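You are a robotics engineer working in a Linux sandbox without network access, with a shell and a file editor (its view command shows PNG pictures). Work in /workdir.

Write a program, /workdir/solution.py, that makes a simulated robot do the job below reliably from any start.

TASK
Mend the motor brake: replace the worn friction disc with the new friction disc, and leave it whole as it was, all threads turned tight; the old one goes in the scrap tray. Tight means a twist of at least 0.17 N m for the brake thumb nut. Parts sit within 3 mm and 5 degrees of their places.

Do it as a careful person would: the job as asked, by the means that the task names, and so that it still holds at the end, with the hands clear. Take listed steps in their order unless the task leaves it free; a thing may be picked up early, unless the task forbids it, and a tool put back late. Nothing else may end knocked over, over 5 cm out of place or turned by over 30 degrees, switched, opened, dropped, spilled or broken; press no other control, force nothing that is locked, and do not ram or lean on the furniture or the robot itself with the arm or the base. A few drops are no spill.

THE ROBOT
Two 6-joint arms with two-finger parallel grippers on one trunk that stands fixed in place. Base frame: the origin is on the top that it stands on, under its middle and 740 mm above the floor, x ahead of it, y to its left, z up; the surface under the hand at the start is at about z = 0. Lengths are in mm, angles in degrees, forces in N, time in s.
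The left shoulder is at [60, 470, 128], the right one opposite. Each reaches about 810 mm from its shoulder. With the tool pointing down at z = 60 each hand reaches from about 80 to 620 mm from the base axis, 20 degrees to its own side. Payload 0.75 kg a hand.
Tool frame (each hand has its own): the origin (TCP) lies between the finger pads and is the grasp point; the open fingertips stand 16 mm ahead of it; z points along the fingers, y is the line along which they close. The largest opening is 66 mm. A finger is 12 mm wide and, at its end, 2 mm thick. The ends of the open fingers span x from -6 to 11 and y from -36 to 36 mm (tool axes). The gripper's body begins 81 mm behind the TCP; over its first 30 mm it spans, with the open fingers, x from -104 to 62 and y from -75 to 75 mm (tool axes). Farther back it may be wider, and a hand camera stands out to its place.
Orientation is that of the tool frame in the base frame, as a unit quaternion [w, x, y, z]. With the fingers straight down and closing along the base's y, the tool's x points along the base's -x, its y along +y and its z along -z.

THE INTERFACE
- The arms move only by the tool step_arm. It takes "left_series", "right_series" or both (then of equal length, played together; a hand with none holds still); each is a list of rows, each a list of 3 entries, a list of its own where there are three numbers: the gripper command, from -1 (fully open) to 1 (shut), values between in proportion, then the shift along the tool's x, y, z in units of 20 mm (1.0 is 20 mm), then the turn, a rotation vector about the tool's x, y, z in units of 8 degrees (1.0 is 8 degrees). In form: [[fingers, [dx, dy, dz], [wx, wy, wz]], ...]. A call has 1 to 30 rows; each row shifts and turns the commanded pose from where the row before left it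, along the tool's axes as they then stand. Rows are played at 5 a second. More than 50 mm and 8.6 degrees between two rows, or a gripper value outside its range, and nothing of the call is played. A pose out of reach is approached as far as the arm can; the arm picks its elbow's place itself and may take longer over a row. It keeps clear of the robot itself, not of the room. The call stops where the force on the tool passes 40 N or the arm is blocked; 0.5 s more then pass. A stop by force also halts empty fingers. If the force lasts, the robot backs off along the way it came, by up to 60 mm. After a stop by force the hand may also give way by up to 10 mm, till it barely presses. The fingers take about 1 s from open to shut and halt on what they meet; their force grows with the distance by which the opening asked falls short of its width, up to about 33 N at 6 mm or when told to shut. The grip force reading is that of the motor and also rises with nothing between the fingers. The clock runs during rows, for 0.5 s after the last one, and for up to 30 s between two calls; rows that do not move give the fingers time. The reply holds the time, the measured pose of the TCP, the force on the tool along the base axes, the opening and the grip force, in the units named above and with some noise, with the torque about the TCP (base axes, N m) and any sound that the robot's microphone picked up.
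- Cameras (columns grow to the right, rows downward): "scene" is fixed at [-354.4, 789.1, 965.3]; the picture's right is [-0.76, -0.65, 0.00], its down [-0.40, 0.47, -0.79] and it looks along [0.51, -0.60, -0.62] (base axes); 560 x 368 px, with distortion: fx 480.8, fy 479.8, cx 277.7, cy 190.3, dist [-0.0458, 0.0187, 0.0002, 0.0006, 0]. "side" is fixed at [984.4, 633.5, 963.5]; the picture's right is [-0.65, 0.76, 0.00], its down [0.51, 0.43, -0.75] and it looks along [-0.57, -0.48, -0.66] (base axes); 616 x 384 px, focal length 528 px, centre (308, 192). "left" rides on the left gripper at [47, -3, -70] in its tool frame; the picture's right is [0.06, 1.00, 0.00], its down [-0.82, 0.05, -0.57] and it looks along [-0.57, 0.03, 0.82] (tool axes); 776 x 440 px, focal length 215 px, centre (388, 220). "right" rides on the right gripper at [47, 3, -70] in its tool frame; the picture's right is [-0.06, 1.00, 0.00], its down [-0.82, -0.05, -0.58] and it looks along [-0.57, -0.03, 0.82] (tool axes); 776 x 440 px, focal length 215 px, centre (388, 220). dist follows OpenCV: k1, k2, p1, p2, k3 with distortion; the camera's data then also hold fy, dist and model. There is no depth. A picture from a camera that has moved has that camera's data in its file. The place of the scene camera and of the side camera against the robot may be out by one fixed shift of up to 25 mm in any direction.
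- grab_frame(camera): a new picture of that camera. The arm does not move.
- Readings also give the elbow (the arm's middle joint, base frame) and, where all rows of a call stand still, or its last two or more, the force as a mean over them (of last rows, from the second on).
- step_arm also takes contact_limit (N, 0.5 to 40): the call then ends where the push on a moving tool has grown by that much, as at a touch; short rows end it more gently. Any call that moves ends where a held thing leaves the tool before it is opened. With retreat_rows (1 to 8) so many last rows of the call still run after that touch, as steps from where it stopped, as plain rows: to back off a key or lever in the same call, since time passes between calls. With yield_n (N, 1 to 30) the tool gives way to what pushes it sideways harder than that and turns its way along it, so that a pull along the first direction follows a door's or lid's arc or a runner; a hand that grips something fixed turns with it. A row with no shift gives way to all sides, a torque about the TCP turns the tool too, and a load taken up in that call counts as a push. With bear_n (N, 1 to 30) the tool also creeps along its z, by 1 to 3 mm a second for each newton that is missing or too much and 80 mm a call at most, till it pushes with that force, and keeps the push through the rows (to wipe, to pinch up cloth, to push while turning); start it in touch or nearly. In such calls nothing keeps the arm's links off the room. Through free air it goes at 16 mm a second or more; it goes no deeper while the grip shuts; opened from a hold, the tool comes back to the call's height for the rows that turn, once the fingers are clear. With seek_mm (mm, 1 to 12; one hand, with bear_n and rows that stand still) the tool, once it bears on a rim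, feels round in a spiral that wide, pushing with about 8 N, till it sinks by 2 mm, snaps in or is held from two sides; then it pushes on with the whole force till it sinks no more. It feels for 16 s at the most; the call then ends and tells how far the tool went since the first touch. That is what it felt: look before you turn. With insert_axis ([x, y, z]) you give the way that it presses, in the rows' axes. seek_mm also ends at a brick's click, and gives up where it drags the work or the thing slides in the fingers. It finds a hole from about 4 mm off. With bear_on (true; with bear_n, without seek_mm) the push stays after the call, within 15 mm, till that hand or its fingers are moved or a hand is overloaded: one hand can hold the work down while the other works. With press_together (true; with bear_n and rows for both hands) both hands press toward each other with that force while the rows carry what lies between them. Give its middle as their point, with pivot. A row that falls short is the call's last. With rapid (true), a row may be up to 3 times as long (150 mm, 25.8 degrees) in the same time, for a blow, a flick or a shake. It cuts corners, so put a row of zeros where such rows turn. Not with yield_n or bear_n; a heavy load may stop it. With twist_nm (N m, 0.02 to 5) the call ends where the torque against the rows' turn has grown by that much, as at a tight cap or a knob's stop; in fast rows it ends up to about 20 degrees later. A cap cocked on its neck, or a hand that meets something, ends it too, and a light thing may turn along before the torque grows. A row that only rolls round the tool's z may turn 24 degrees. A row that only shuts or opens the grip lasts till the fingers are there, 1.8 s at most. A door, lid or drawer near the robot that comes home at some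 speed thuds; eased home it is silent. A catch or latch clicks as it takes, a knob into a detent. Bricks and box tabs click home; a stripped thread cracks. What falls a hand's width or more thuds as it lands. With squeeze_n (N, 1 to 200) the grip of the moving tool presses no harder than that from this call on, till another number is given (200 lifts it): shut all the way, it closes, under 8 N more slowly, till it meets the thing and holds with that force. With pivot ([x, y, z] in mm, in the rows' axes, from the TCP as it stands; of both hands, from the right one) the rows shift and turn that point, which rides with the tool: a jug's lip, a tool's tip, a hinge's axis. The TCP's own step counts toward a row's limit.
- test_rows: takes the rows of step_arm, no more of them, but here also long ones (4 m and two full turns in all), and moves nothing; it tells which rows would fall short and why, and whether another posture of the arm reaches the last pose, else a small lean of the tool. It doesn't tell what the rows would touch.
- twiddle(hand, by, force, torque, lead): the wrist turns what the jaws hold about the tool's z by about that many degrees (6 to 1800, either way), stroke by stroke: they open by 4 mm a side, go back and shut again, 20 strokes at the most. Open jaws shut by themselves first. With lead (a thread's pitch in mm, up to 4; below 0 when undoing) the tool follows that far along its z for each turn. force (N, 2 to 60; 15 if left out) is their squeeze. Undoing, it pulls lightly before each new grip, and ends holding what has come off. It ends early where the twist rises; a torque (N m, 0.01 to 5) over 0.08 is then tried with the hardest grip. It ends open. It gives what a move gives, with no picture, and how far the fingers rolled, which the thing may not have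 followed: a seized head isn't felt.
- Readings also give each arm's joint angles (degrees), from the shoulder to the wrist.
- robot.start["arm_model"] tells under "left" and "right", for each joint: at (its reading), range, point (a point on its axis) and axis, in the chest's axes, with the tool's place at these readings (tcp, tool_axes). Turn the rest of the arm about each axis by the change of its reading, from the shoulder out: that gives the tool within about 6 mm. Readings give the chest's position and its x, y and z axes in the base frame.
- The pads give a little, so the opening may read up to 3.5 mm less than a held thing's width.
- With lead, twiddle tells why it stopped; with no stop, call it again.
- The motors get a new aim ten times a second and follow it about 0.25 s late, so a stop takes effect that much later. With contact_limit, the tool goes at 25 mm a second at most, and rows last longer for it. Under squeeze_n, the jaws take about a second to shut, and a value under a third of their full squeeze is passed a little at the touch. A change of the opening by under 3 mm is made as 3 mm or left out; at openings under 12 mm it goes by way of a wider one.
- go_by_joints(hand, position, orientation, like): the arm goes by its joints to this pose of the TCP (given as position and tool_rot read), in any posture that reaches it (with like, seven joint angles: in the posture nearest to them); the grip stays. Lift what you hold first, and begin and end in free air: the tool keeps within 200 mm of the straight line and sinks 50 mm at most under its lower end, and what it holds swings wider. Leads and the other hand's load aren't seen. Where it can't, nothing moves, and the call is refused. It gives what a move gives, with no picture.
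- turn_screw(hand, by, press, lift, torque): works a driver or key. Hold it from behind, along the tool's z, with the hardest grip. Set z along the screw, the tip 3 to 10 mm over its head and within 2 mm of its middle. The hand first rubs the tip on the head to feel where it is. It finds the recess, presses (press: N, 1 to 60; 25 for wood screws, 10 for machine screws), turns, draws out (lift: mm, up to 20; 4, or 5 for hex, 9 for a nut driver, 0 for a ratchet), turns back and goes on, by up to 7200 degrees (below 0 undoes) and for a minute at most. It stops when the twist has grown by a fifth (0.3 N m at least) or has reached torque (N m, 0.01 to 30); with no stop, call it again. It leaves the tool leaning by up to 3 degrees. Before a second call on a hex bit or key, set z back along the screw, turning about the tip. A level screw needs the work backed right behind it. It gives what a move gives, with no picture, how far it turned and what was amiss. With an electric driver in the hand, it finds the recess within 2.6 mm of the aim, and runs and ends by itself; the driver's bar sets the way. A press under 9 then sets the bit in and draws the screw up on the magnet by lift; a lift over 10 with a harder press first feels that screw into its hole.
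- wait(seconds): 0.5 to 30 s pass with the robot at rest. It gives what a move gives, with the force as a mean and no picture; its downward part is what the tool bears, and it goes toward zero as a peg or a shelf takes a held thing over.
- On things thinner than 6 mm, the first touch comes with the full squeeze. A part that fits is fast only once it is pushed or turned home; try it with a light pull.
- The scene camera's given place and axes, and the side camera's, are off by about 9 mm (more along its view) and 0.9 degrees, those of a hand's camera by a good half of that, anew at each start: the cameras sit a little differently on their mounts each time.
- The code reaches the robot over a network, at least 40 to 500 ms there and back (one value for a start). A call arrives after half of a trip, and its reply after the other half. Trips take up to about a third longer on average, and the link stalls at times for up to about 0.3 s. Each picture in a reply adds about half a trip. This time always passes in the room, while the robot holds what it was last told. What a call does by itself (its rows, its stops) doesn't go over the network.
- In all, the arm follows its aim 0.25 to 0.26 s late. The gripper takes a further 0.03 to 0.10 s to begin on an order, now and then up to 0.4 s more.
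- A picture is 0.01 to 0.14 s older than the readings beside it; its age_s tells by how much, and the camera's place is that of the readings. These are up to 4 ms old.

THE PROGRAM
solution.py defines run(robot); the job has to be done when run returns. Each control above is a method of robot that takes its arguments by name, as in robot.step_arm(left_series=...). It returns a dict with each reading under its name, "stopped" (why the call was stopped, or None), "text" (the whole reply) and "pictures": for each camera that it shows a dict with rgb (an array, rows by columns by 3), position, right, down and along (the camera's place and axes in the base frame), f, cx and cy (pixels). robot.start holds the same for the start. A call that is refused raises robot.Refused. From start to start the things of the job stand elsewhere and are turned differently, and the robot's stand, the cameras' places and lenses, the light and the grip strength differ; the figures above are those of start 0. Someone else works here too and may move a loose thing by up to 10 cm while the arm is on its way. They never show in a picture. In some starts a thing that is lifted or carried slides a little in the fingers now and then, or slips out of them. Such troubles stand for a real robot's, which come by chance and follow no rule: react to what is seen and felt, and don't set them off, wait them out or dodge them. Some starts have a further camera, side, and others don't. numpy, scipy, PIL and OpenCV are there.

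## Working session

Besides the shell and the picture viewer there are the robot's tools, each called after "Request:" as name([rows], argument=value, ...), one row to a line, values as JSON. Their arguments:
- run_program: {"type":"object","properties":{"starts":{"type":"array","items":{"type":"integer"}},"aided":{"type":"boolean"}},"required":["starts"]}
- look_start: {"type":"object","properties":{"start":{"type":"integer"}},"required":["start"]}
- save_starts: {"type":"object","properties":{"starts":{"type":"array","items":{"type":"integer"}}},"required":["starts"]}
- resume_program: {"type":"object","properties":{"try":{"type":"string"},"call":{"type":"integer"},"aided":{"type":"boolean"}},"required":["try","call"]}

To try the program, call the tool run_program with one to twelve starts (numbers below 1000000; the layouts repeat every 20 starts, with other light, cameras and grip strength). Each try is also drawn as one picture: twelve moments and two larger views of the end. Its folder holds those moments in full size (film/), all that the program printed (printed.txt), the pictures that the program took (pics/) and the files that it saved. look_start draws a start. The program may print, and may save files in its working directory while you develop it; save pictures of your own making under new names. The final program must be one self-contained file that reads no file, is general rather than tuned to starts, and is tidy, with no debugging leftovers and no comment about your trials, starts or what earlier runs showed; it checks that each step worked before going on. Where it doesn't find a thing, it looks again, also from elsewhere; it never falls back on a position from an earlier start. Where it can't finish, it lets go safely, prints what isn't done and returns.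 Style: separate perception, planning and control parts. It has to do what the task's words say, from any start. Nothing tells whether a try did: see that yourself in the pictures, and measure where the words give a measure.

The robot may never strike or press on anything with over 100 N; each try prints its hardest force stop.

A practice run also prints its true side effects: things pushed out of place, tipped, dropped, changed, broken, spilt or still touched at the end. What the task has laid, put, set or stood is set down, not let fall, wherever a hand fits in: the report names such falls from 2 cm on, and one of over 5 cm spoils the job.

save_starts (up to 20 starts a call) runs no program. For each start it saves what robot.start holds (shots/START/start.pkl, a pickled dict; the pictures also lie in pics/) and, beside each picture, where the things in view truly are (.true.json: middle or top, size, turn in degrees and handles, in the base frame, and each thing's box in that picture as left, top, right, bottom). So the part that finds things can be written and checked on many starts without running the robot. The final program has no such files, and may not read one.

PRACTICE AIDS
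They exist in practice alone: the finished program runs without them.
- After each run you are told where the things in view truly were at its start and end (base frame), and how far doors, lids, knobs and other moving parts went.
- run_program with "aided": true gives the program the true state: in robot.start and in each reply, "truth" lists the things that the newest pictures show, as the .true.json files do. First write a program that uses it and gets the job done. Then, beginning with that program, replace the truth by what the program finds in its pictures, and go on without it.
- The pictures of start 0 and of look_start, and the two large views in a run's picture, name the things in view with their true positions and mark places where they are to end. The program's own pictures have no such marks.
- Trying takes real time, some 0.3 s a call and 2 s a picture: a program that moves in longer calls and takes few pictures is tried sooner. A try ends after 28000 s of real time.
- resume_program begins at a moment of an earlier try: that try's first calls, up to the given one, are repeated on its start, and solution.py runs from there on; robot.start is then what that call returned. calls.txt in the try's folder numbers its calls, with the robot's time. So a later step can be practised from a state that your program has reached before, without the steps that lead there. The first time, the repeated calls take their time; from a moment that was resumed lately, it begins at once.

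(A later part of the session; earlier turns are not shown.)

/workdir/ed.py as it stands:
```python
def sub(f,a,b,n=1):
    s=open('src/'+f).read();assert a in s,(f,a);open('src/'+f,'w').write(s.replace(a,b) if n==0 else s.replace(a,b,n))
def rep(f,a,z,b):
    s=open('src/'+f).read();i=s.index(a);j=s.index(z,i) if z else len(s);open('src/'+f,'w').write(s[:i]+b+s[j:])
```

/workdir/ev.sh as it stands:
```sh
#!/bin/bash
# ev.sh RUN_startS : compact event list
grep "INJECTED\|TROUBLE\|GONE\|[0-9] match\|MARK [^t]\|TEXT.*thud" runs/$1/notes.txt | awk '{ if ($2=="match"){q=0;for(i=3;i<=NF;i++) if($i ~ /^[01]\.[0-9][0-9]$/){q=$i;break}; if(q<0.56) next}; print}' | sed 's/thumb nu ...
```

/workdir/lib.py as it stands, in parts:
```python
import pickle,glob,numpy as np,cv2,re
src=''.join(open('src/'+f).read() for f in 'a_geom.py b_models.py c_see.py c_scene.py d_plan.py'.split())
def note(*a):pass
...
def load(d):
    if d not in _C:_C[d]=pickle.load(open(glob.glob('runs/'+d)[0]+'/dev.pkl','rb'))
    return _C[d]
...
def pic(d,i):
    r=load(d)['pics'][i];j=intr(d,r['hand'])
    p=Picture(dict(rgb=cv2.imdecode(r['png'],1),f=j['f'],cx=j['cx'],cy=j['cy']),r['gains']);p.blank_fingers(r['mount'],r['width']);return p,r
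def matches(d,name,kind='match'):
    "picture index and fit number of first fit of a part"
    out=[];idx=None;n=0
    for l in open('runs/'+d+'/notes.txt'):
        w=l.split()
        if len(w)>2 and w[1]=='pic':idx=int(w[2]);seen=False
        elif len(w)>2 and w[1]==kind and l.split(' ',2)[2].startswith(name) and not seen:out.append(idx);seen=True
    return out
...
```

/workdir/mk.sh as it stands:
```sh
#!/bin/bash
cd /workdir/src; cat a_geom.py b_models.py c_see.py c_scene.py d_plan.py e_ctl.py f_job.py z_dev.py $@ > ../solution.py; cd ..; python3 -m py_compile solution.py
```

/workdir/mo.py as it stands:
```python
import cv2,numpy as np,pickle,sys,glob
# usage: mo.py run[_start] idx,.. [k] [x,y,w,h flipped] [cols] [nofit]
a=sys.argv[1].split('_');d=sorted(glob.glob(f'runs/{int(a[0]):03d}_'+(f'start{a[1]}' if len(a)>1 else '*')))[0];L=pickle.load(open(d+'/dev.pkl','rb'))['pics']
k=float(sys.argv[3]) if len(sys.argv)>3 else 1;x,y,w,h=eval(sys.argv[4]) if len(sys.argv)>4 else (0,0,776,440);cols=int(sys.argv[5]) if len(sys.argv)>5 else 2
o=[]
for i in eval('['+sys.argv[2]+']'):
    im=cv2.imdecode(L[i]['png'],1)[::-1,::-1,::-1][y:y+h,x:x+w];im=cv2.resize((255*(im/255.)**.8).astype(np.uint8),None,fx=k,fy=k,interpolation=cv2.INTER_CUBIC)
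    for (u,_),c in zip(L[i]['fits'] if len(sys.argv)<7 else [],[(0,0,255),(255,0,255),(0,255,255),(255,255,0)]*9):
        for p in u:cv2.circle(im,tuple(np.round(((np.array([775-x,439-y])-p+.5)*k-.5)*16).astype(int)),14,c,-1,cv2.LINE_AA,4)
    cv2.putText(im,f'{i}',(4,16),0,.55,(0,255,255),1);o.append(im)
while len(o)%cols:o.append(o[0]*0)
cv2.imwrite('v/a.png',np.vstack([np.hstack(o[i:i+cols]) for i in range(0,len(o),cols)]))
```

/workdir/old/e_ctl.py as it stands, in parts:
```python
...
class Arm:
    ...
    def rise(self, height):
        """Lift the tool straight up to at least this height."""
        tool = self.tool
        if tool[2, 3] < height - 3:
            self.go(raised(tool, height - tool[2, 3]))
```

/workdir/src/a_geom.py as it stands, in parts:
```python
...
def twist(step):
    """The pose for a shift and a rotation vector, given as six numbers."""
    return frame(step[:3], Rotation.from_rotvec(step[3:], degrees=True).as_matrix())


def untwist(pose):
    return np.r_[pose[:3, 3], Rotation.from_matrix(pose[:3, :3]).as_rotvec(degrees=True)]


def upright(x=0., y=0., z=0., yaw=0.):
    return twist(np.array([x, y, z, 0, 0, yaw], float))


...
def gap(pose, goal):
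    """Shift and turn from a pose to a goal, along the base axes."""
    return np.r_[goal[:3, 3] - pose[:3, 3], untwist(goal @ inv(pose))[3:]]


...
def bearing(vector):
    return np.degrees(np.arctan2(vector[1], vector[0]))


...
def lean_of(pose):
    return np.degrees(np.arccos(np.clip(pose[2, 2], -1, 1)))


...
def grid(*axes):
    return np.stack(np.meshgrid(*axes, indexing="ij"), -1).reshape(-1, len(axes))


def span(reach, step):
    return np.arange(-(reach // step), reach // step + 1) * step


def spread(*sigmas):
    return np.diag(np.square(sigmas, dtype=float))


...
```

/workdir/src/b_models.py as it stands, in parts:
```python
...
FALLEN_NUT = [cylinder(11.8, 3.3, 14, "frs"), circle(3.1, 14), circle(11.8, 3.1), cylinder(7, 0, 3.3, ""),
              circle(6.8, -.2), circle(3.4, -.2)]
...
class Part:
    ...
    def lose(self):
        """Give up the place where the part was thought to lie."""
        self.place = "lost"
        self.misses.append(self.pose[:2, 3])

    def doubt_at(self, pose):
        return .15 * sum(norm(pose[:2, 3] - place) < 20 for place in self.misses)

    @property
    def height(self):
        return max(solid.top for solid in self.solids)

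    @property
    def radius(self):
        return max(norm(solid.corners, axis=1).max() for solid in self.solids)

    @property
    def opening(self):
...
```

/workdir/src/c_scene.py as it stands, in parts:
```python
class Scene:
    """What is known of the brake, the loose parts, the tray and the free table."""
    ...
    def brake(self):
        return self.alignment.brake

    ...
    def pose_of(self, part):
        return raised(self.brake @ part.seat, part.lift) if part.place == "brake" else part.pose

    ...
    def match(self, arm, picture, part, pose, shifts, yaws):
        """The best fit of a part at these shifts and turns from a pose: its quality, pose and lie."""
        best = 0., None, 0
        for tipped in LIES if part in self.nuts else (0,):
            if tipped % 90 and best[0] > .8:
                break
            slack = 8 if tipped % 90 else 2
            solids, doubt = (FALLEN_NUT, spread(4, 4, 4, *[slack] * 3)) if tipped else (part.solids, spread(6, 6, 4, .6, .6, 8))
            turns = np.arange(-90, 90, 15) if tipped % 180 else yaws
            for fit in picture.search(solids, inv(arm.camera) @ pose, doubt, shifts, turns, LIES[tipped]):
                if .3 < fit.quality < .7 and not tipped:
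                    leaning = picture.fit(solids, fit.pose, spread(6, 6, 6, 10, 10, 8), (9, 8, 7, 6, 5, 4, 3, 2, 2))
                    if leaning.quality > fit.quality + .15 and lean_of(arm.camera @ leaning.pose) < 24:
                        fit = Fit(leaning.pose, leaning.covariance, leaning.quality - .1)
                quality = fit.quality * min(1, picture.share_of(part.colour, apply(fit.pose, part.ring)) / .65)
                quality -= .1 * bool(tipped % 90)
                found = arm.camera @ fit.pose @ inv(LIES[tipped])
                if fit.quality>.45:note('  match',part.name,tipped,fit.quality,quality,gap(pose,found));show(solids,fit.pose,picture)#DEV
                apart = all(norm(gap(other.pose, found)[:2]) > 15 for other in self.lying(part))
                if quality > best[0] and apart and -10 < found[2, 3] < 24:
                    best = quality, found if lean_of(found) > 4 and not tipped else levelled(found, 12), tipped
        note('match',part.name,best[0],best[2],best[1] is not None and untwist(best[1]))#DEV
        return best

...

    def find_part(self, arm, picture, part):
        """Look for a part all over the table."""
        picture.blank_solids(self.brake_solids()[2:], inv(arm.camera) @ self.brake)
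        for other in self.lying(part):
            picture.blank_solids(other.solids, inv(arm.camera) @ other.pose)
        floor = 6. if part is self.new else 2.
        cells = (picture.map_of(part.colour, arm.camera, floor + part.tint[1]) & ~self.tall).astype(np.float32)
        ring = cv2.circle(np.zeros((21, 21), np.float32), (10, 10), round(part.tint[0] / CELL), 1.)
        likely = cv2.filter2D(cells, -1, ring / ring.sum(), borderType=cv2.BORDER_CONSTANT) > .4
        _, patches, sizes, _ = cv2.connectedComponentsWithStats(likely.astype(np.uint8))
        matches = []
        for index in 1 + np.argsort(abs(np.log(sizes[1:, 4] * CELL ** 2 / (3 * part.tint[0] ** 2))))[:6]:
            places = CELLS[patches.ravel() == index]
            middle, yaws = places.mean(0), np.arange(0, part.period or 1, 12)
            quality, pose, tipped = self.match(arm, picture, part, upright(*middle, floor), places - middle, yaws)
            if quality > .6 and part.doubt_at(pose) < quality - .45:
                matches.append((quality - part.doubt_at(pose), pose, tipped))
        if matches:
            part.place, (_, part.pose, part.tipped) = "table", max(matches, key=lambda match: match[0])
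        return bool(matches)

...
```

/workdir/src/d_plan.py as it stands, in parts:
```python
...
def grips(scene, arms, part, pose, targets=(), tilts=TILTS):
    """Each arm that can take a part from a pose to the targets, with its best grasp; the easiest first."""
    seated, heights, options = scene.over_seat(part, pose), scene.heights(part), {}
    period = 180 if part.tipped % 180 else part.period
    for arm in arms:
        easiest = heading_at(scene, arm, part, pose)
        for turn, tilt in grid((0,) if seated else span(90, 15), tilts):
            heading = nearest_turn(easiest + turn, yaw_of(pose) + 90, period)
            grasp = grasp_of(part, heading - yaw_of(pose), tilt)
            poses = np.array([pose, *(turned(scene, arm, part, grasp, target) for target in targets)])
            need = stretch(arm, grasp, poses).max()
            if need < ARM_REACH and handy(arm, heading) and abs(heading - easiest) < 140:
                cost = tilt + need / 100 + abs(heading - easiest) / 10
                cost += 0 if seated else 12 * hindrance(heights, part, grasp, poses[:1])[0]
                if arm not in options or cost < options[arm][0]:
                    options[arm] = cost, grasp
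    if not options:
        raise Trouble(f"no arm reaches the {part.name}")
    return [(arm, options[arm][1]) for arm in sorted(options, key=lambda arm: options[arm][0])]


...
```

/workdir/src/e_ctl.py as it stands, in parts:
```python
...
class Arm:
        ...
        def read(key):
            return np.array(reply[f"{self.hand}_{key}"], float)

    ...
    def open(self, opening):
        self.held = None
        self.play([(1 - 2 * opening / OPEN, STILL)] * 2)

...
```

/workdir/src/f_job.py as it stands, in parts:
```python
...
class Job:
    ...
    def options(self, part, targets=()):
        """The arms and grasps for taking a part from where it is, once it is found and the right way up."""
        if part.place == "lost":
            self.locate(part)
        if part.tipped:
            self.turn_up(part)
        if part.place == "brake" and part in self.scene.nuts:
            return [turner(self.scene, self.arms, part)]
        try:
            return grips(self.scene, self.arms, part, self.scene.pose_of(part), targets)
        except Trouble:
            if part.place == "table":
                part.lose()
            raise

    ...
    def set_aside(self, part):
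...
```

```bash
cd /workdir; ./ev.sh 025_start148 | head -60; awk -F'|' '$1>=20 && $1<=45' runs/025_start148/notes.txt | cut -c1-220 | grep -v '  match' | head -40; cat runs/025_start148/calls.txt | sed -n 25,40p | cut -c1-200
```

```text
13|27 match new disc 0.91 0 [300.27 149.67 7.2 0. 0. 5.09]
13|27 MARK survey
27|48 TROUBLE the fan has left the fingers
46|77 match fan 0.57 0 [426.66 -97.54 7.03 14.42 18.13 30.45]
55|95 TROUBLE the fan was not found
66|113 match fan 0.60 0 [448.98 -91.13 -0.95 7.33 21.42 -7.88]
70|120 TROUBLE the fan is not where it was
82|138 match fan 0.64 0 [ 429.77 -124.87 -8.7 6. 22.34 0.44]
88|150 TROUBLE the fan is not where it was
105|174 match fan 0.56 0 [447.12 -91.13 1.53 8.06 20.38 -8.39]
114|192 TROUBLE the fan was not found
140|234 TROUBLE the fan was not found
167|278 TROUBLE the fan was not found
192|317 TROUBLE the fan was not found
218|357 TROUBLE the fan was not found
229|370 match fan 0.57 0 [450.26 -91.56 0.12 12.65 16.27 23.29]
238|388 match fan 0.64 0 [ 428.4 -124.48 -7.85 6.34 22.32 0.51]
243|397 TROUBLE the fan is not where it was
252|411 match fan 0.56 0 [449.48 -91.18 0.94 14.24 16.05 24.75]
261|429 match fan 0.64 0 [ 429.46 -126.21 -9.07 5.78 22. -0.74]
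267|442 TROUBLE the fan is not where it was
293|484 TROUBLE the fan was not found
299|489 MARK recover
300|492 MARK stand_clear
21|38 settle [ 0.52 -0.62 -1.73  0.22  0.1  -0.12]
22|40 settle [-0.35  0.01  0.32 -0.01 -0.23  0.21]
23|41 grip fan 24.90
24|43 TEXT heard: pop
24|43 pull 7 10.45 [ 1.1  0.3 -6.9]
25|45 lifted 0.35 [ -8.5 -14.1  -6.6]
26|45 pic 8 right [297.49 -50.41 185.95]
26|45 held fan 0.88 [ 0.38 -0.28 -0.03 -0.23 -0.05 -0.07]
26|45 look right 0.98 [-0.19  0.16  0.15  0.05  0.02  0.01] off [ 1.72  1.46 -1.81 -5.38  1.77  4.  ] [296.21 -52.16  -0.35]
27|48 STOPPED stopped in row 8 (right hand): the held thing left the tool; the commanded pose is now the measured one
27|48 TROUBLE the fan has left the fingers
27|48 MARK trouble cpu 6
35|56 pic 9 right [298.32 -49.55 174.2 ]
35|56 look right 0.90 [-0.12 -0.39  0.83  0.03 -0.08 -0.04] off [ 1.73  1.32 -1.73 -5.44  1.77  4.05] [296.19 -52.17  -0.36]
35|56 on brake fan 0.00 0.16 0.00 [-0.4  -0.25  0.21  0.56 -0.02 -0.03]
35|56 on brake fan 4.00 0.16 0.00 [-0.05 -0.45  2.87 -0.1   0.09 -0.11]
35|56 on brake fan 8.00 0.12 0.00 [-0.41 -0.43  9.5   0.43 -0.12  1.1 ]
35|56 on brake fan 12.00 0.15 0.00 [-0.12 -0.08 12.08 -0.41  0.02  0.12]
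35|56 on brake fan 16.00 0.17 0.04 [ 0.08 -0.48 17.26  0.32  0.06  0.64]
37|61 pic 10 right [ 225.72 -318.89  298.82]
37|61 match fan 0.22 0 [297.3  106.22   4.58   0.     0.    28.02]
37|61 match fan 0.10 0 [470.32 282.24   2.3    0.     0.    32.22]
38|61 pic 11 left [223.73 317.28 301.44]
38|61 match fan 0.24 0 [287.44 136.93   3.33   0.     0.     5.14]
38|61 match fan 0.46 0 [ 451.05 -120.53    5.35    0.      0.     -3.6 ]
38|61 match fan 0.00 0 False
40|65 pic 12 right [ 124.92 -259.74  290.19]
40|65 match fan 0.21 0 [30.92  7.88  1.78  0.    0.   -0.55]
40|65 match fan 0.25 0 [299.72 125.28  -0.85   0.     0.     9.32]
40|65 match fan 0.51 0 [449.54 -88.56   2.87  11.64  14.72  12.62]
40|65 match fan 0.06 0 [59.36 -5.41  1.78  0.    0.   14.87]
43|71 pic 13 left [125.72 260.69 290.49]
43|71 match fan 0.18 0 [266.99 137.13   3.81   0.     0.    17.42]
25 45.2 s step_arm
26 45.3 s grab_frame
27 48.0 s step_arm
28 49.0 s step_arm
29 50.0 s step_arm
30 50.7 s go_by_joints
31 51.9 s step_arm
32 53.5 s step_arm
33 54.3 s go_by_joints
34 56.5 s step_arm
35 56.5 s grab_frame
36 61.4 s step_arm
37 61.7 s grab_frame
38 62.0 s grab_frame
39 65.0 s step_arm
40 65.1 s grab_frame
```

View /workdir/runs/025_start148/film.png

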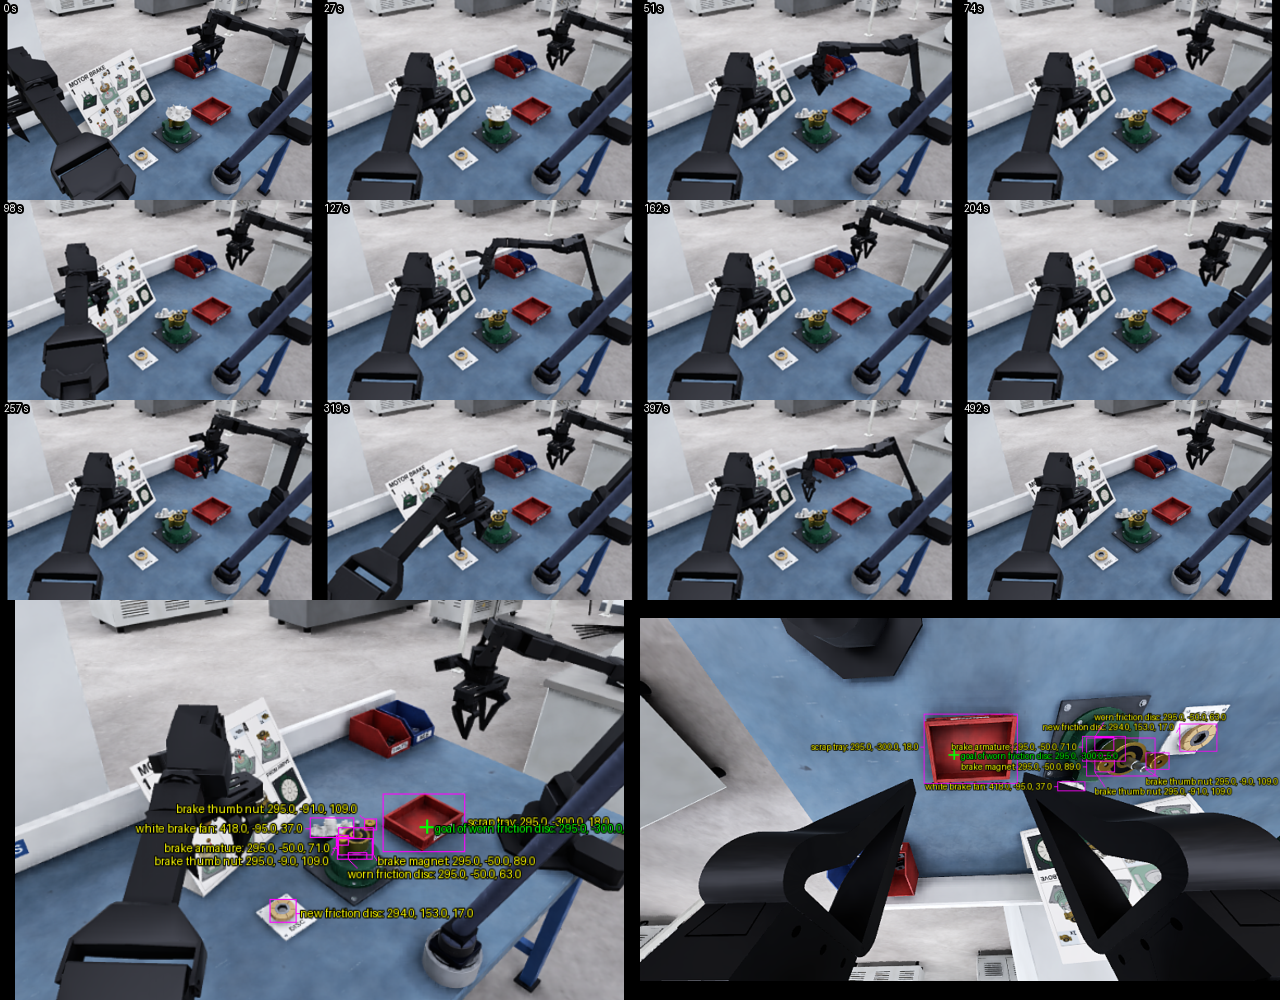

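```bash
cd /workdir; grep -n "pic " runs/025_start148/notes.txt | head -30 | tr '\n' ';'; python3 - <<'E'
from lib import *
D=load('025_start148')
for i in (9,18,20):
    r=D['pics'][i]
    print(i,[t for t in r['truth'] if 'fan' in t['name']])
E
python3 mo.py 25_148 9,14,20,24 1.2 0,0,776,440 2 nofit
```

```text
3:5|8 pic 0 left [224.97 319.61 299.8 ];5:7|14 pic 1 left [251.13  63.77 225.13];7:10|22 pic 2 right [ 271.56 -101.56  225.25];9:12|27 pic 3 right [ 225.47 -318.8   299.12];11:13|27 pic 4 left [224.04 317.78 300.22];16:14|27 pic 5 right [ 225.49 -318.87  299.14];17:17|33 pic 6 right [299.75 -49.51 184.27];19:19|35 pic 7 right [296.71 -49.63 178.89];27:26|45 pic 8 right [297.49 -50.41 185.95];33:35|56 pic 9 right [298.32 -49.55 174.2 ];40:37|61 pic 10 right [ 225.72 -318.89  298.82];43:38|61 pic 11 left [223.73 317.28 301.44];48:40|65 pic 12 right [ 124.92 -259.74  290.19];54:43|71 pic 13 left [125.72 260.69 290.49];56:46|77 pic 14 right [ 250.66 -170.22  300.34];64:49|83 pic 15 left [250.03 169.42 300.07];71:52|89 pic 16 right [ 309.98 -329.96  299.9 ];75:55|95 pic 17 left [310.36 329.71 299.87];82:64|108 pic 18 right [296.69 -50.6  175.47];89:66|113 pic 19 right [ 126.6  -259.92  288.68];97:67|113 pic 20 right [ 126.57 -259.89  288.77];98:70|120 pic 21 right [457.5  -98.9  133.59];102:79|131 pic 22 right [ 251.48 -169.11  297.99];108:82|138 pic 23 left [248.91 170.47 301.1 ];116:85|144 pic 24 right [ 249.28 -169.82  300.76];117:88|150 pic 25 right [ 441.82 -129.25   93.27];121:97|162 pic 26 right [ 310.83 -329.37  297.83];126:100|168 pic 27 left [310.39 329.25 299.86];130:102|170 pic 28 right [ 225.48 -319.96  299.79];135:103|170 pic 29 left [224.79 319.79 300.4 ];9 [{'name': 'white brake fan', 'centre': [418.0, -95.0, 37.0], 'size': [104.0, 104.0, 32.0], 'yaw':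 -61.0, 'tilt': 26, 'foot_top_z': [-9.0, 83.0]}]
18 [{'name': 'white brake fan', 'centre': [418.0, -95.0, 37.0], 'size': [104.0, 104.0, 32.0], 'yaw': -61.0, 'tilt': 26, 'foot_top_z': [-9.0, 83.0]}]
20 [{'name': 'white brake fan', 'centre': [418.0, -95.0, 37.0], 'size': [104.0, 104.0, 32.0], 'yaw': -61.0, 'tilt': 26, 'foot_top_z': [-9.0, 83.0]}]
```

View /workdir/v/a.png

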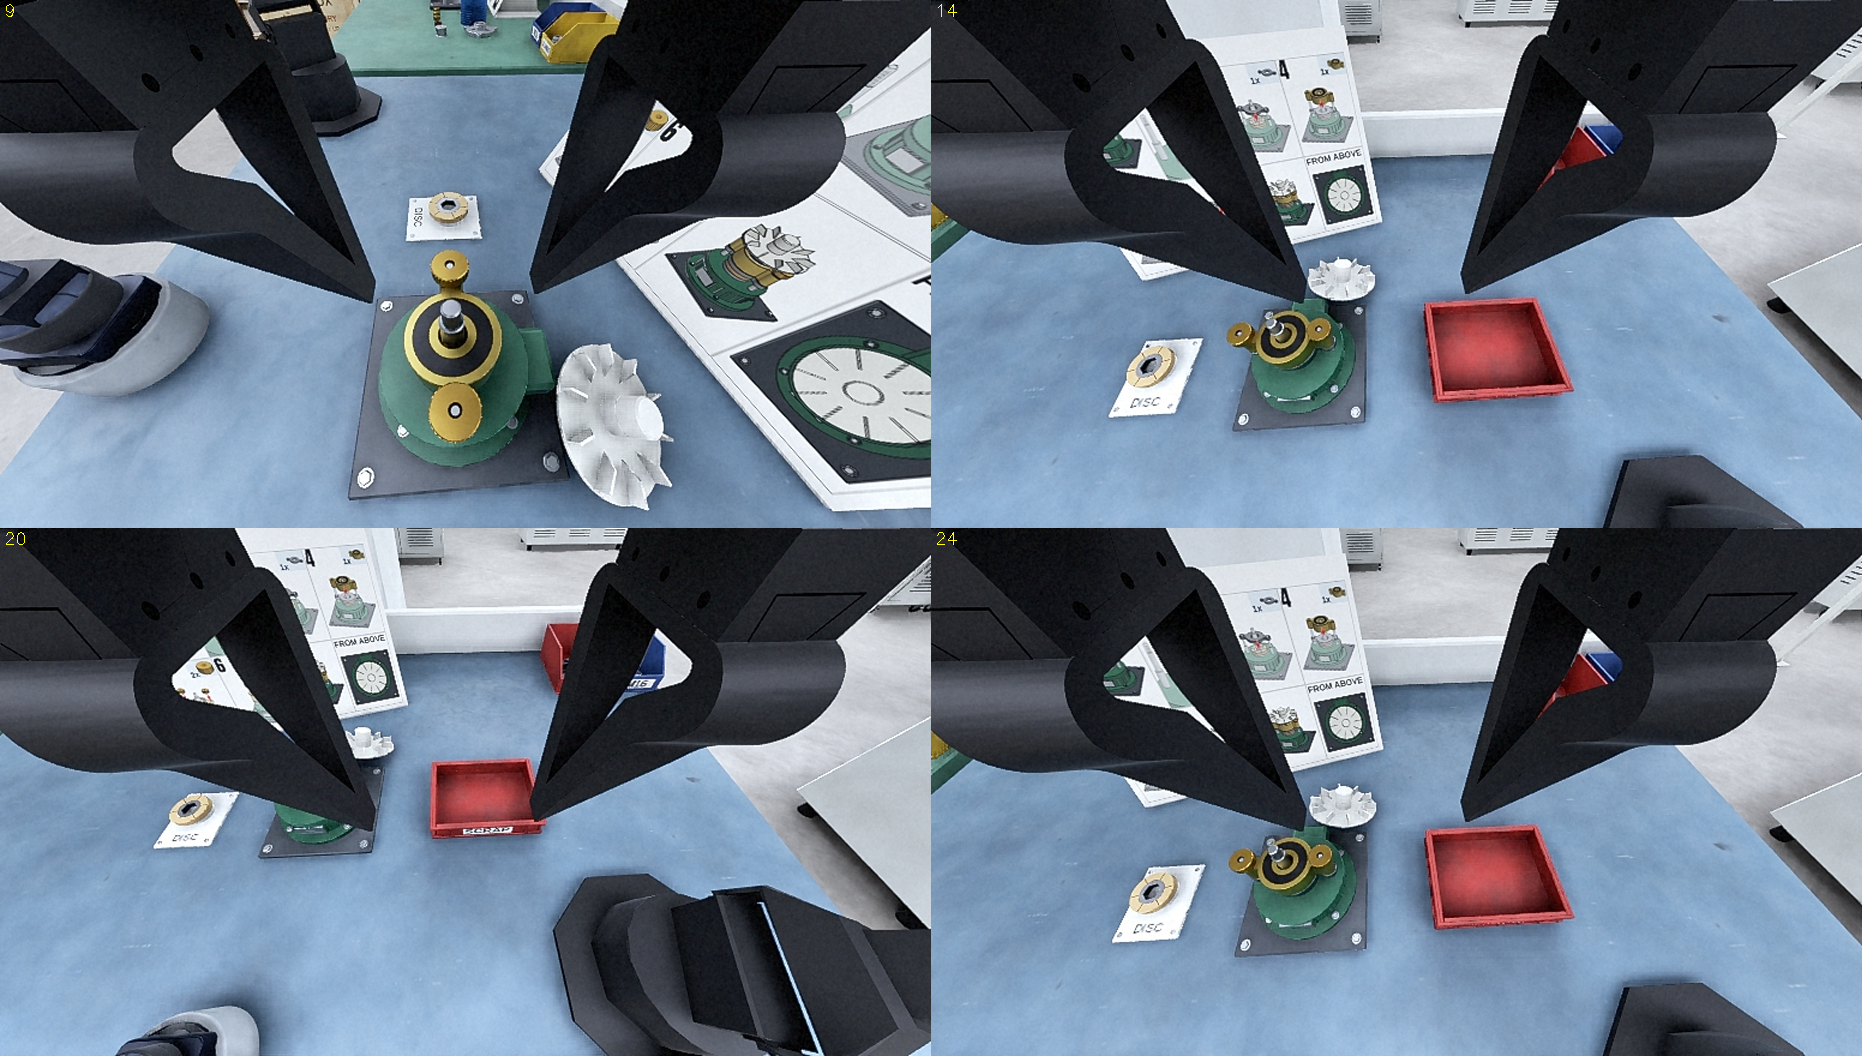

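```bash
cd /workdir; cat > t_slips.py <<'E'
import glob,re,pickle,os,numpy as np,sys
np.set_printoptions(precision=0,suppress=True)
KEY={'fan':'fan','magnet':'magnet','armature':'armature','worn disc':'worn','new disc':'new','left thumb nut':'nut','right thumb nut':'nut'}
tot=0
for d in sorted(glob.glob('runs/0*')):
    if not os.path.exists(d+'/dev.pkl') or not os.path.exists(d+'/notes.txt') or d<'runs/'+sys.argv[1]:continue
    T=open(d+'/notes.txt').read()
    if 'INJECTED' in T or 'MARK survey' not in T:continue
    tot+=1
    ev=re.findall(r'^(\d+)\|(\d+) TROUBLE the (.*) has left the fingers',T,re.M)
    if not ev:continue
    D=pickle.load(open(d+'/dev.pkl','rb'))
    for c,t,name in ev:
        c=int(c);st=D['marks'].get(c)
        tool=[a['reading'][:3,3] for a in st[1]['arms']] if st else None
        tool=min(tool,key=lambda p:p[2]) if tool else None
        last=re.findall(r'^(\d+)\|\d+ MARK (?!trouble)(.*) cpu',T,re.M);prev=[m for k,m in last if int(k)<=c][-1]
        tr=next(([x for x in p['truth'] if KEY[name] in x['name']] for p in D['pics'] if p['call']>c+8 and p['truth'] and any(KEY[name] in x['name'] for x in p['truth'])),[])
        print(d[5:],c,t,name,'after:',prev,'| tool',tool,'brake',st and st[1]['state'][12:14],'|',[(x['centre'],x.get('tilt',0)) for x in tr if x['centre'][2]!=109],'DONE' if 'MARK refit fan' in T else 'FAILED')
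print(tot)
E
python3 t_slips.py 010
```

```text
018_start116 207 448 right thumb nut after: set_aside left thumb nut | tool [263.  97. 173.] brake [291.  97.] | [([191.0, 304.0, 7.0], 0), ([-1426.0, 880.0, -728.0], 90)] FAILED
019_start111 522 998 left thumb nut after: refit right thumb nut | tool [253.  74. 135.] brake [300.   1.] | [([237.0, 88.0, 10.0], 44)] FAILED
019_start114 257 512 armature after: set_aside magnet | tool [305. -56. 156.] brake [298. -45.] | [([295.0, -50.0, 71.0], 0)] DONE
019_start114 354 673 armature after: refit new disc | tool [ 454. -417.   64.] brake [298. -45.] | [([469.0, -459.0, 4.0], 0)] DONE
019_start116 220 475 magnet after: set_aside right thumb nut | tool [296.  93. 154.] brake [291.  98.] | [([295.0, 100.0, 89.0], 0)] DONE
019_start116 405 801 right thumb nut after: refit magnet | tool [167. 215.  46.] brake [291.  97.] | [([189.0, 296.0, 7.0], 0), ([188.0, 252.0, 7.0], 180)] DONE
019_start118 259 518 armature after: set_aside magnet | tool [247.  51. 173.] brake [247.  49.] | [([246.0, 50.0, 71.0], 0)] DONE
022_start121 354 791 armature after: refit new disc | tool [ 107. -194.   41.] brake [295.  -4.] | [([107.0, -202.0, 4.0], 0)] FAILED
022_start126 255 543 armature after: set_aside magnet | tool [294. -46. 117.] brake [297. -54.] | [([295.0, -50.0, 71.0], 0)] DONE
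025_start140 519 1155 left thumb nut after: refit right thumb nut | tool [251.  81. 124.] brake [299.  -0.] | [([-36.0, 284.0, -728.0], 90)] FAILED
025_start148 27 48 fan after: survey  | tool [340. -99. 187.] brake [296. -52.] | [([418.0, -95.0, 37.0], 26)] FAILED
44
```

```bash
cd /workdir; ./ev.sh 025_start140 | tail -32; grep -B14 -A3 "left the fingers" runs/025_start140/notes.txt | cut -c1-200
```

```text
293|671 match new disc 0.94 0 [299.89 199.79 11.87 0. 0. 14.67]
295|676 match new disc 0.99 0 [299.53 199.41 11.37 0. 0. 13.7 ]
326|733 MARK refit new disc
330|745 match armature 0.80 0 [ 462.5 -281.9 0.91 0. 0. -65.25]
332|748 match armature 0.89 0 [ 462.77 -282.3 1.77 0. 0. -65.28]
357|794 MARK refit armature
360|802 match magnet 1.00 0 [ 272.35 -404.96 -0.07 0. 0. -73.03]
362|805 match magnet 0.94 0 [ 272.17 -405.65 0.43 0. 0. -73.13]
390|860 MARK refit magnet
393|866 match right nut 0.92 0 [ 172.94 -127.26 -5.05 0. 0. -18.26]
395|869 match right nut 0.89 0 [ 173.53 -128.16 -1.33 0. 0. -18.26]
507|1126 MARK refit right nut
511|1138 match left nut 1.00 0 [176.1 135.44 2.75 0. 0. 19.07]
513|1141 match left nut 0.95 0 [175.87 134.83 1.99 0. 0. 19.07]
519|1155 TROUBLE the left nut has left the fingers
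521|1159 TEXT heard: thud, thud, thud, thud
545|1205 match left nut 0.62 90 [471.96 449.06 2.73 0. 0. 29.49]
550|1216 TROUBLE the left nut is not where it was
577|1269 TROUBLE the left nut was not found
602|1315 TROUBLE the left nut was not found
628|1362 TROUBLE the left nut was not found
654|1410 TROUBLE the left nut was not found
681|1460 TROUBLE the left nut was not found
700|1494 match left nut 0.84 135 [544.42 439.79 2.67 0. 0. -81.57]
705|1506 match left nut 0.71 -45 [ 574.04 430.24 7.12 -0. -0. -104.19]
707|1512 TROUBLE the left nut is not where it was
733|1564 TROUBLE the left nut was not found
759|1612 TROUBLE the left nut was not found
786|1661 TROUBLE the left nut was not found
811|1707 TROUBLE the left nut was not found
817|1714 MARK recover
818|1718 MARK stand_clear
511|1138   match left thumb nut 90 0.51 0.51 [  1.56   2.37  -1.68  -3.21  -0.   -45.73]
511|1138   match left thumb nut 90 0.48 0.48 [ -0.01   3.92  -0.54  -2.17  -0.45 -14.84]
511|1138   match left thumb nut -90 0.53 0.53 [ 3.73 -0.06 -4.49 -0.45 -0.75 75.36]
511|1138   match left thumb nut -90 0.47 0.47 [ 9.02 -0.14 -0.7  -0.3  -0.53 74.56]
511|1138   match left thumb nut -90 0.46 0.46 [ 2.04 -1.01 -3.29  0.78  0.7  45.26]
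511|1138 match left thumb nut 1.00 0 [176.1  135.44   2.75   0.     0.    19.07]
513|1141 pic 62 left [176.71 135.96  44.46]
513|1141   match left thumb nut 0 0.95 0.95 [-0.23 -0.58 -0.76  0.1  -0.   -0.  ]
513|1141   match left thumb nut 180 0.61 0.61 [ 0.25 -1.79  0.01 -2.22 -1.32 -0.1 ]
513|1141   match left thumb nut 90 0.52 0.52 [-3.08  1.11  0.71 -1.08 -1.65 75.06]
513|1141 match left thumb nut 0.95 0 [175.87 134.83   1.99   0.     0.    19.07]
515|1146 settle [-0.03  0.17 -0.03 -0.03  0.07 -0.16]
517|1149 grip left thumb nut 22.60
519|1155 STOPPED stopped in row 11 (left hand): the held thing left the tool; the commanded pose is now the measured one
519|1155 TROUBLE the left thumb nut has left the fingers
519|1155 MARK trouble cpu 20
521|1159 TEXT heard: thud, thud, thud, thud
528|1168 pic 63 left [298.98  42.58 175.48]
```

```bash
cd /workdir; python3 - <<'E'
from ed import *
rep('c_scene.py','''            slack = 8 if tipped % 90 else 2
''','''            turns = np.arange''','''            slack = 8 if tipped % 90 or lean_of(pose) > 4 else 2 if tipped else .6
            solids, doubt = (FALLEN_NUT, spread(4, 4, 4, *[slack] * 3)) if tipped else (part.solids, spread(6, 6, 4, slack, slack, 8))
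''')
sub('c_scene.py','''lean_of(arm.camera @ leaning.pose) < 24:''','''lean_of(arm.camera @ leaning.pose) < lean_of(pose) + 24:''')
sub('c_scene.py','''                if quality > best[0] and apart and -10 < found[2, 3] < 24:''','''                rests = -10 < found[2, 3] - part.rise(lean_of(found)) < 24
                if quality > best[0] and apart and rests:''')
rep('c_scene.py','''            quality, pose, tipped = self.match(arm, picture, part, upright(*middle, floor)''','''        if matches:''','''            for start in self.resting(arm, part, upright(*middle, floor)):
                quality, pose, tipped = self.match(arm, picture, part, start, places - middle, yaws)
                if quality > .6 and part.doubt_at(pose) < quality - .45:
                    matches.append((quality - part.doubt_at(pose), pose, tipped))
                if quality > .8:
                    break
''')
sub('c_scene.py','''    def find_part(self''','''    def resting(self, arm, part, flat):
        """The poses that a part may have which seems to lie flat at a place: that one, or leaning on the brake."""
        yield flat
        away, ray = gap(self.brake, flat)[:2], gap(flat, arm.camera)[:3]
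        if part not in self.nuts and norm(away) < 120 + part.radius:
            for turn, lean in grid((0, -35, 35), (15, 30)):
                place = flat[:3, 3] + ray * part.rise(lean) / ray[2]
                yield upright(*place, bearing(away) + turn) @ twist(np.array([0, 0, 0, 0, lean, 0.]))

    def find_part(self''')
sub('b_models.py','''    @property
    def height(self):''','''    def rise(self, lean):
        """The height of the part's middle where it leans with its rim on the table."""
        return self.radius * np.sin(np.radians(lean))

    @property
    def height(self):''')
sub('d_plan.py','''        for turn, tilt in grid((0,) if seated else span(90, 15), tilts):''','''        for turn, tilt in grid((0,) if seated else span(90, 15), span(28, 7) if lean_of(pose) > LEANING else tilts):''')
sub('d_plan.py','''                cost = tilt + need / 100 + abs(heading - easiest) / 10''','''                cost = 180 - lean_of(pose @ grasp) + need / 100 + abs(heading - easiest) / 10''')
sub('d_plan.py','''TILTS = ''','''LEANING = 10.                     # a part that leans more is laid down flat before it is used
TILTS = ''')
sub('f_job.py','''        if part.place == "brake" and part in self.scene.nuts:
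            return [turner''','''        if targets and lean_of(self.scene.pose_of(part)) > LEANING:
            self.set_aside(part)
        if part.place == "brake" and part in self.scene.nuts:
            return [turner''')
E
cat > t_lean.py <<'E'
from lib import *
import lib,sys,time,types
def note(*a):
    if a[0]=='match':print('    ',*[('%.2f'%x if isinstance(x,float) else x) for x in a])
lib.note=note
d=sys.argv[1];D=load(d);call=int(sys.argv[2]);name=sys.argv[3]
st=D['marks'][call][1]
for i in eval(sys.argv[4]):
    s=Scene();s.alignment.state,s.tray,s.table,s.covered=st['state'],st['tray'],st['table'],st['covered']
    for p,(pl,po,li,t) in zip(s.parts,st['parts']):p.place,p.pose,p.lift,p.tipped=pl,po,li,t
    part=next(p for p in s.parts if p.name==name);part.place='lost'
    p,r=pic(d,i);arm=types.SimpleNamespace(camera=r['tool']@r['mount'],hand=r['hand'])
    t=time.time();ok=s.find_part(arm,p,part);print(i,r['hand'],ok,ok and (untwist(part.pose),lean_of(part.pose)),'%.1fs'%(time.time()-t))
E
python3 t_lean.py 025_start148 27 fan "[9,10,11,12,13,14,15,16,21,25]" | awk '!/^    / || $3>0.55'
```

```text
     match fan 0.78 0 [412.23 -94.95  21.46   8.12  24.88  -3.96]
     match fan 0.79 0 [412.04 -94.93  21.9    8.14  25.03  -4.16]
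     match fan 0.71 0 [412.05 -94.93  21.87  -0.02  26.73 -39.61]
     match fan 0.82 0 [412.02 -94.93  21.93   0.03  26.74 -39.5 ]
9 right True (array([412.02, -94.93,  21.93,   0.03,  26.74, -39.5 ]), np.float64(26.204572294945088)) 1.3s
10 right False False 0.2s
     match fan 0.69 0 [408.84 -89.01  28.07  -0.09  26.22 -38.78]
     match fan 0.61 0 [ 415.01 -100.02   21.18   -5.52   23.45  -58.76]
     match fan 0.62 0 [406.05 -80.83  35.38  -3.6   24.85 -53.98]
     match fan 0.66 0 [412.11 -96.12  22.79  13.62  21.73  28.55]
11 left True (array([408.84, -89.01,  28.07,  -0.09,  26.22, -38.78]), np.float64(25.708000959470212)) 1.5s
     match fan 0.80 0 [425.54 -97.29  21.16   7.82  23.07  -4.68]
12 right True (array([425.54, -97.29,  21.16,   7.82,  23.07,  -4.68]), np.float64(24.35018522570222)) 0.7s
13 left False False 0.1s
     match fan 0.88 0 [ 417.36 -100.09   21.33    7.84   24.04   -4.23]
14 right True (array([ 417.36, -100.09,   21.33,    7.84,   24.04,   -4.23]), np.float64(25.275951063321777)) 1.0s
     match fan 0.77 0 [409.61 -91.55  28.08   7.48  24.88  -5.55]
     match fan 0.75 0 [414.36 -98.72  20.71  -0.41  25.06 -41.67]
     match fan 0.70 0 [414.14 -97.26  23.96   1.29  23.61 -43.35]
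     match fan 0.76 0 [413.4  -98.44  20.08   6.35  25.14  -5.06]
15 left True (array([409.61, -91.55,  28.08,   7.48,  24.88,  -5.55]), np.float64(25.971985648261843)) 1.4s
     match fan 0.86 0 [ 415.15 -100.65   19.96    7.62   24.81   -4.28]
16 right True (array([ 415.15, -100.65,   19.96,    7.62,   24.81,   -4.28]), np.float64(25.94678358224599)) 0.7s
     match fan 0.91 0 [409.59 -94.81  20.37   8.04  25.13  -3.38]
     match fan 0.67 0 [231.8  542.88  15.55 -13.69   0.38  -1.12]
21 right True (array([409.59, -94.81,  20.37,   8.04,  25.13,  -3.38]), np.float64(26.38386788565895)) 0.8s
25 right False False 0.4s
```

```bash
cd /workdir; python3 res.py 025_start148 27 "j.recover();;j.attempt(j.set_aside,s.fan);;j.attempt(j.refit,s.fan)"; ./mk.sh x_res.py
```

```text
trouble
```

Request:
resume_program(try="025_start148", call=27, aided=true)

```text
start 148: the program ran to its end; ended at 144 s after 62 calls; force stops 0; side effects: none; picture: runs/026_start148/film.png
truly, at the start (base frame, mm): new friction disc middle [294.0, 153.0, 17.0], turned -75.0 degrees; brake armature middle [295.0, -50.0, 71.0], turned -90.0 degrees; brake magnet middle [295.0, -50.0, 89.0], turned -90.0 degrees; brake thumb nut middle [295.0, -9.0, 109.0], turned -90.0 degrees; brake thumb nut middle [295.0, -91.0, 109.0], turned -90.0 degrees; white brake fan middle [295.0, -50.0, 138.0], turned -90.0 degrees; worn friction disc middle [295.0, -50.0, 63.0], turned -90.0 degrees; scrap top [295.0, -300.0, 5.0], turned -90.0 degrees; scrap tray middle [295.0, -300.0, 18.0], turned -90.0 degrees
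truly, at the end (base frame, mm): new friction disc middle [294.0, 153.0, 17.0], turned -75.0 degrees; brake armature middle [295.0, -50.0, 71.0], turned -90.0 degrees; brake magnet middle [295.0, -50.0, 89.0], turned -90.0 degrees; brake thumb nut middle [295.0, -9.0, 109.0], turned -90.0 degrees; brake thumb nut middle [295.0, -91.0, 109.0], turned -90.0 degrees; white brake fan middle [295.0, -50.0, 138.0], turned -18.0 degrees; worn friction disc middle [295.0, -50.0, 63.0], turned -90.0 degrees; scrap top [295.0, -300.0, 5.0], turned -90.0 degrees; scrap tray middle [295.0, -300.0, 18.0], turned -90.0 degrees; brake leaflet middle [590.0, 70.0, 133.0], turned -74.0 degrees
```

```bash
cd /workdir; grep -v "settle\|  match\|on brake" runs/026_start148/notes.txt | cut -c1-130; cat src/x_drop.py
```

```text
35|56 pic 0 right [297.82 -50.11 174.66]
35|56 look right 0.91 [ 0.05 -0.26  0.53  0.02 -0.07 -0.07] off [ 1.72  1.37 -1.77 -5.43  1.76  4.07] [296.2  -52.16  -0.36]
37|61 pic 1 right [ 225.63 -319.23  299.29]
37|61 match fan 0.24 0 [294.37 133.92   0.62   0.     0.    10.44]
37|61 match fan 0.19 0 [475.25 274.36  -3.32   0.     0.     0.97]
38|61 pic 2 left [223.63 317.1  301.63]
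38|61 match fan 0.21 0 [287.72 136.54   3.68   0.     0.     5.46]
38|61 match fan 0.49 0 [ 450.88 -121.47    5.44    0.      0.     -3.09]
38|61 match fan 0.45 0 [ 382.21 -106.76   24.77    7.9     9.36  -22.06]
38|61 match fan 0.69 0 [408.61 -89.55  28.24  -0.17  26.26 -38.46]
38|61 match fan 0.47 0 [ 415.52 -104.02   18.55    6.48   11.8   -70.26]
38|61 match fan 0.70 0 [410.25 -91.28  27.85  -2.91  24.93 -48.92]
38|61 match fan 0.49 0 [437.63 -99.11  11.94  11.    10.09  19.97]
38|61 match fan 0.44 0 [381.42 -89.39  41.98  13.53  33.12  11.05]
38|61 match fan 0.00 0 False
39|61 pic 3 right [ 225.64 -319.36  299.3 ]
42|69 pic 4 right [418.46 -97.56 131.76]
42|69 match fan 0.83 0 [410.56 -93.86  20.45  -0.35  26.82 -38.61]
44|72 pic 5 right [ 420.99 -100.84   76.89]
44|72 match fan 0.74 0 [409.67 -92.64  20.39  -0.5   27.19 -38.51]
49|79 grip fan 24.60
53|89 put [ 0.27  0.12  1.24  0.04 -0.25 -0.04] [-9.2 -4.1  0.8]
54|90 put [-0.24  0.57 -0.97  0.21 -0.19  0.23] [-9.3 -4.6  0.7]
55|92 put [ 1.38  0.37 -1.82  0.09 -0.26 -0.18] [-8.9 -5.1  2.9]
56|93 put [ 2.12  1.35 -3.03  1.29 -1.29 -0.28] [8.9 5.3 0.8]
61|99 pic 6 right [ 457.62 -219.88   80.72]
61|99 match fan 0.91 0 [ 461.79 -220.08   -2.26    0.      0.    -58.12]
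61|99 MARK set_aside fan cpu 4
63|103 pic 7 right [297.87 -51.44 187.44]
63|103 look right 0.92 [ 0.03 -0.01  0.11  0.03  0.01  0.05] off [ 1.7   1.36 -1.76 -5.41  1.75  4.  ] [296.21 -52.16  -0.35]
66|109 pic 8 right [ 463.75 -219.06  102.78]
66|109 match fan 0.94 0 [ 461.66 -223.47   -2.02    0.      0.    -58.49]
68|111 pic 9 right [ 464.26 -222.93   58.64]
68|111 match fan 0.94 0 [ 461.42 -222.91   -2.18    0.      0.    -58.43]
72|117 grip fan 24.60
75|124 pic 10 right [296.7  -50.5  185.75]
75|124 held fan 0.88 [-0.06 -0.19  0.08  0.14 -0.16 -0.25]
75|124 look right 0.98 [ 0.21  0.02 -0.37  0.01 -0.02  0.02] off [ 1.69  1.36 -1.7  -5.41  1.66  3.97] [296.23 -52.15  -0.35]
77|126 pic 11 right [297.1  -49.65 178.56]
77|126 held fan 0.90 [ 0.02  0.01  0.09 -0.03  0.16 -0.  ]
77|126 look right 1.00 [-0.17 -0.16  0.01 -0.01  0.   -0.  ] off [ 1.7   1.32 -1.64 -5.42  1.65  3.98] [296.14 -52.19  -0.36]
78|127 align 18.00 [ 0.03 -0.03  0.04  0.06  0.16  0.2 ] [-1.6 -1.1 -2.1]
79|129 press 0.00 15.00 [-0.06  0.28 15.75 -0.52  0.14 -0.11] [-0.9 -2.3  2.4]
80|131 press 0.00 15.00 [-0.35  0.48 13.33 -0.8   0.31 -0.08] [-2.4 -3.1  6.8]
82|135 seated [-0.71  0.2   1.54  0.    0.2   0.2 ] [-1.  -1.3 10.5]
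83|137 snap 10 [-0.81  0.22  1.28 -0.17  0.14  0.3 ] [-4.2 -8.8 15.6]
84|138 TEXT heard: snap
84|138 snap 14 [-0.87 -0.14  0.29 -0.5   0.    0.43] [-6.6 -9.5 20.1]
89|144 pic 12 right [296.14 -50.86 183.66]
89|144 look right 0.91 [-0.18  0.26 -0.17 -0.03  0.05 -0.06] off [ 1.72  1.4  -1.72 -5.39  1.72  4.06] [296.11 -52.21  -0.36]
89|144 check fan -0.02
89|144 MARK refit fan cpu 5

import random
TRIES=4
INJ=dict(part=None,left=0,done=set(),phase=0,p=1.)
_grip=Job.grip
def _g(s,arm,part):
    _grip(s,arm,part);key=(part.name,s.scene.worn.place=='tray')
    INJ['part']=None
    if key not in INJ['done'] and not part.tipped:INJ['part'],INJ['left'],INJ['key']=part,(random.uniform(15,300) if random.random()<INJ['p'] else 1e9),key
Job.grip=_g
_follow=Arm.follow;_go=Arm.go;_play=Arm.play
def _g2(s,*a,**k):
    INJ['go']=True
    try:_go(s,*a,**k)
    finally:INJ['go']=False
Arm.go=_g2
def _p(s,steps,**k):
    if INJ.get('go') and s.held is not None and s.held is INJ['part']:
        for i,(f,st) in enumerate(steps):
            INJ['left']-=norm(st[:3])
            if INJ['left']<0:
                INJ['done'].add(INJ['key']);INJ['part']=None;f=max(-1,1-2*(s.held.width+5)/OPEN);name=s.held.name
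                steps=steps[:i]+[(f,t) for _,t in (steps[i:i+2]+[(0,STILL)])[:2]]+[(f,STILL)]+[(1.,STILL)]*6
                try:_play(s,steps)
                finally:note('INJECTED',name,s.tool[:3,3]-s.alignment.brake[:3,3])
                return
    _play(s,steps,**k)
Arm.play=_p
def MAIN(robot):
    random.seed(int(robot.start['left_position'][0]*1000+robot.start['right_position'][1]*77)+SEED)
    j=Job(robot)
    if not j.attempt(j.survey):return
    ok=True
    for w,r,p in j.steps():
        if not ok and r==j.refit and p is not j.scene.new:break
        if not j.attempt(r,p):
            ok=False;note('GONE',p.name);print('GONE',p.name);j.attempt(j.recover)
            if p.place=='hand':j.holder(p).open(OPEN)
            p.place='gone'
    j.attempt(j.stand_clear)
SEED=1
```

```bash
cd /workdir; sed -i 's/random.uniform(15,300)/random.uniform(20,190)/; s/^SEED=1/SEED=7/' src/x_drop.py; ./mk.sh x_drop.py
```

```text
(no output)
```

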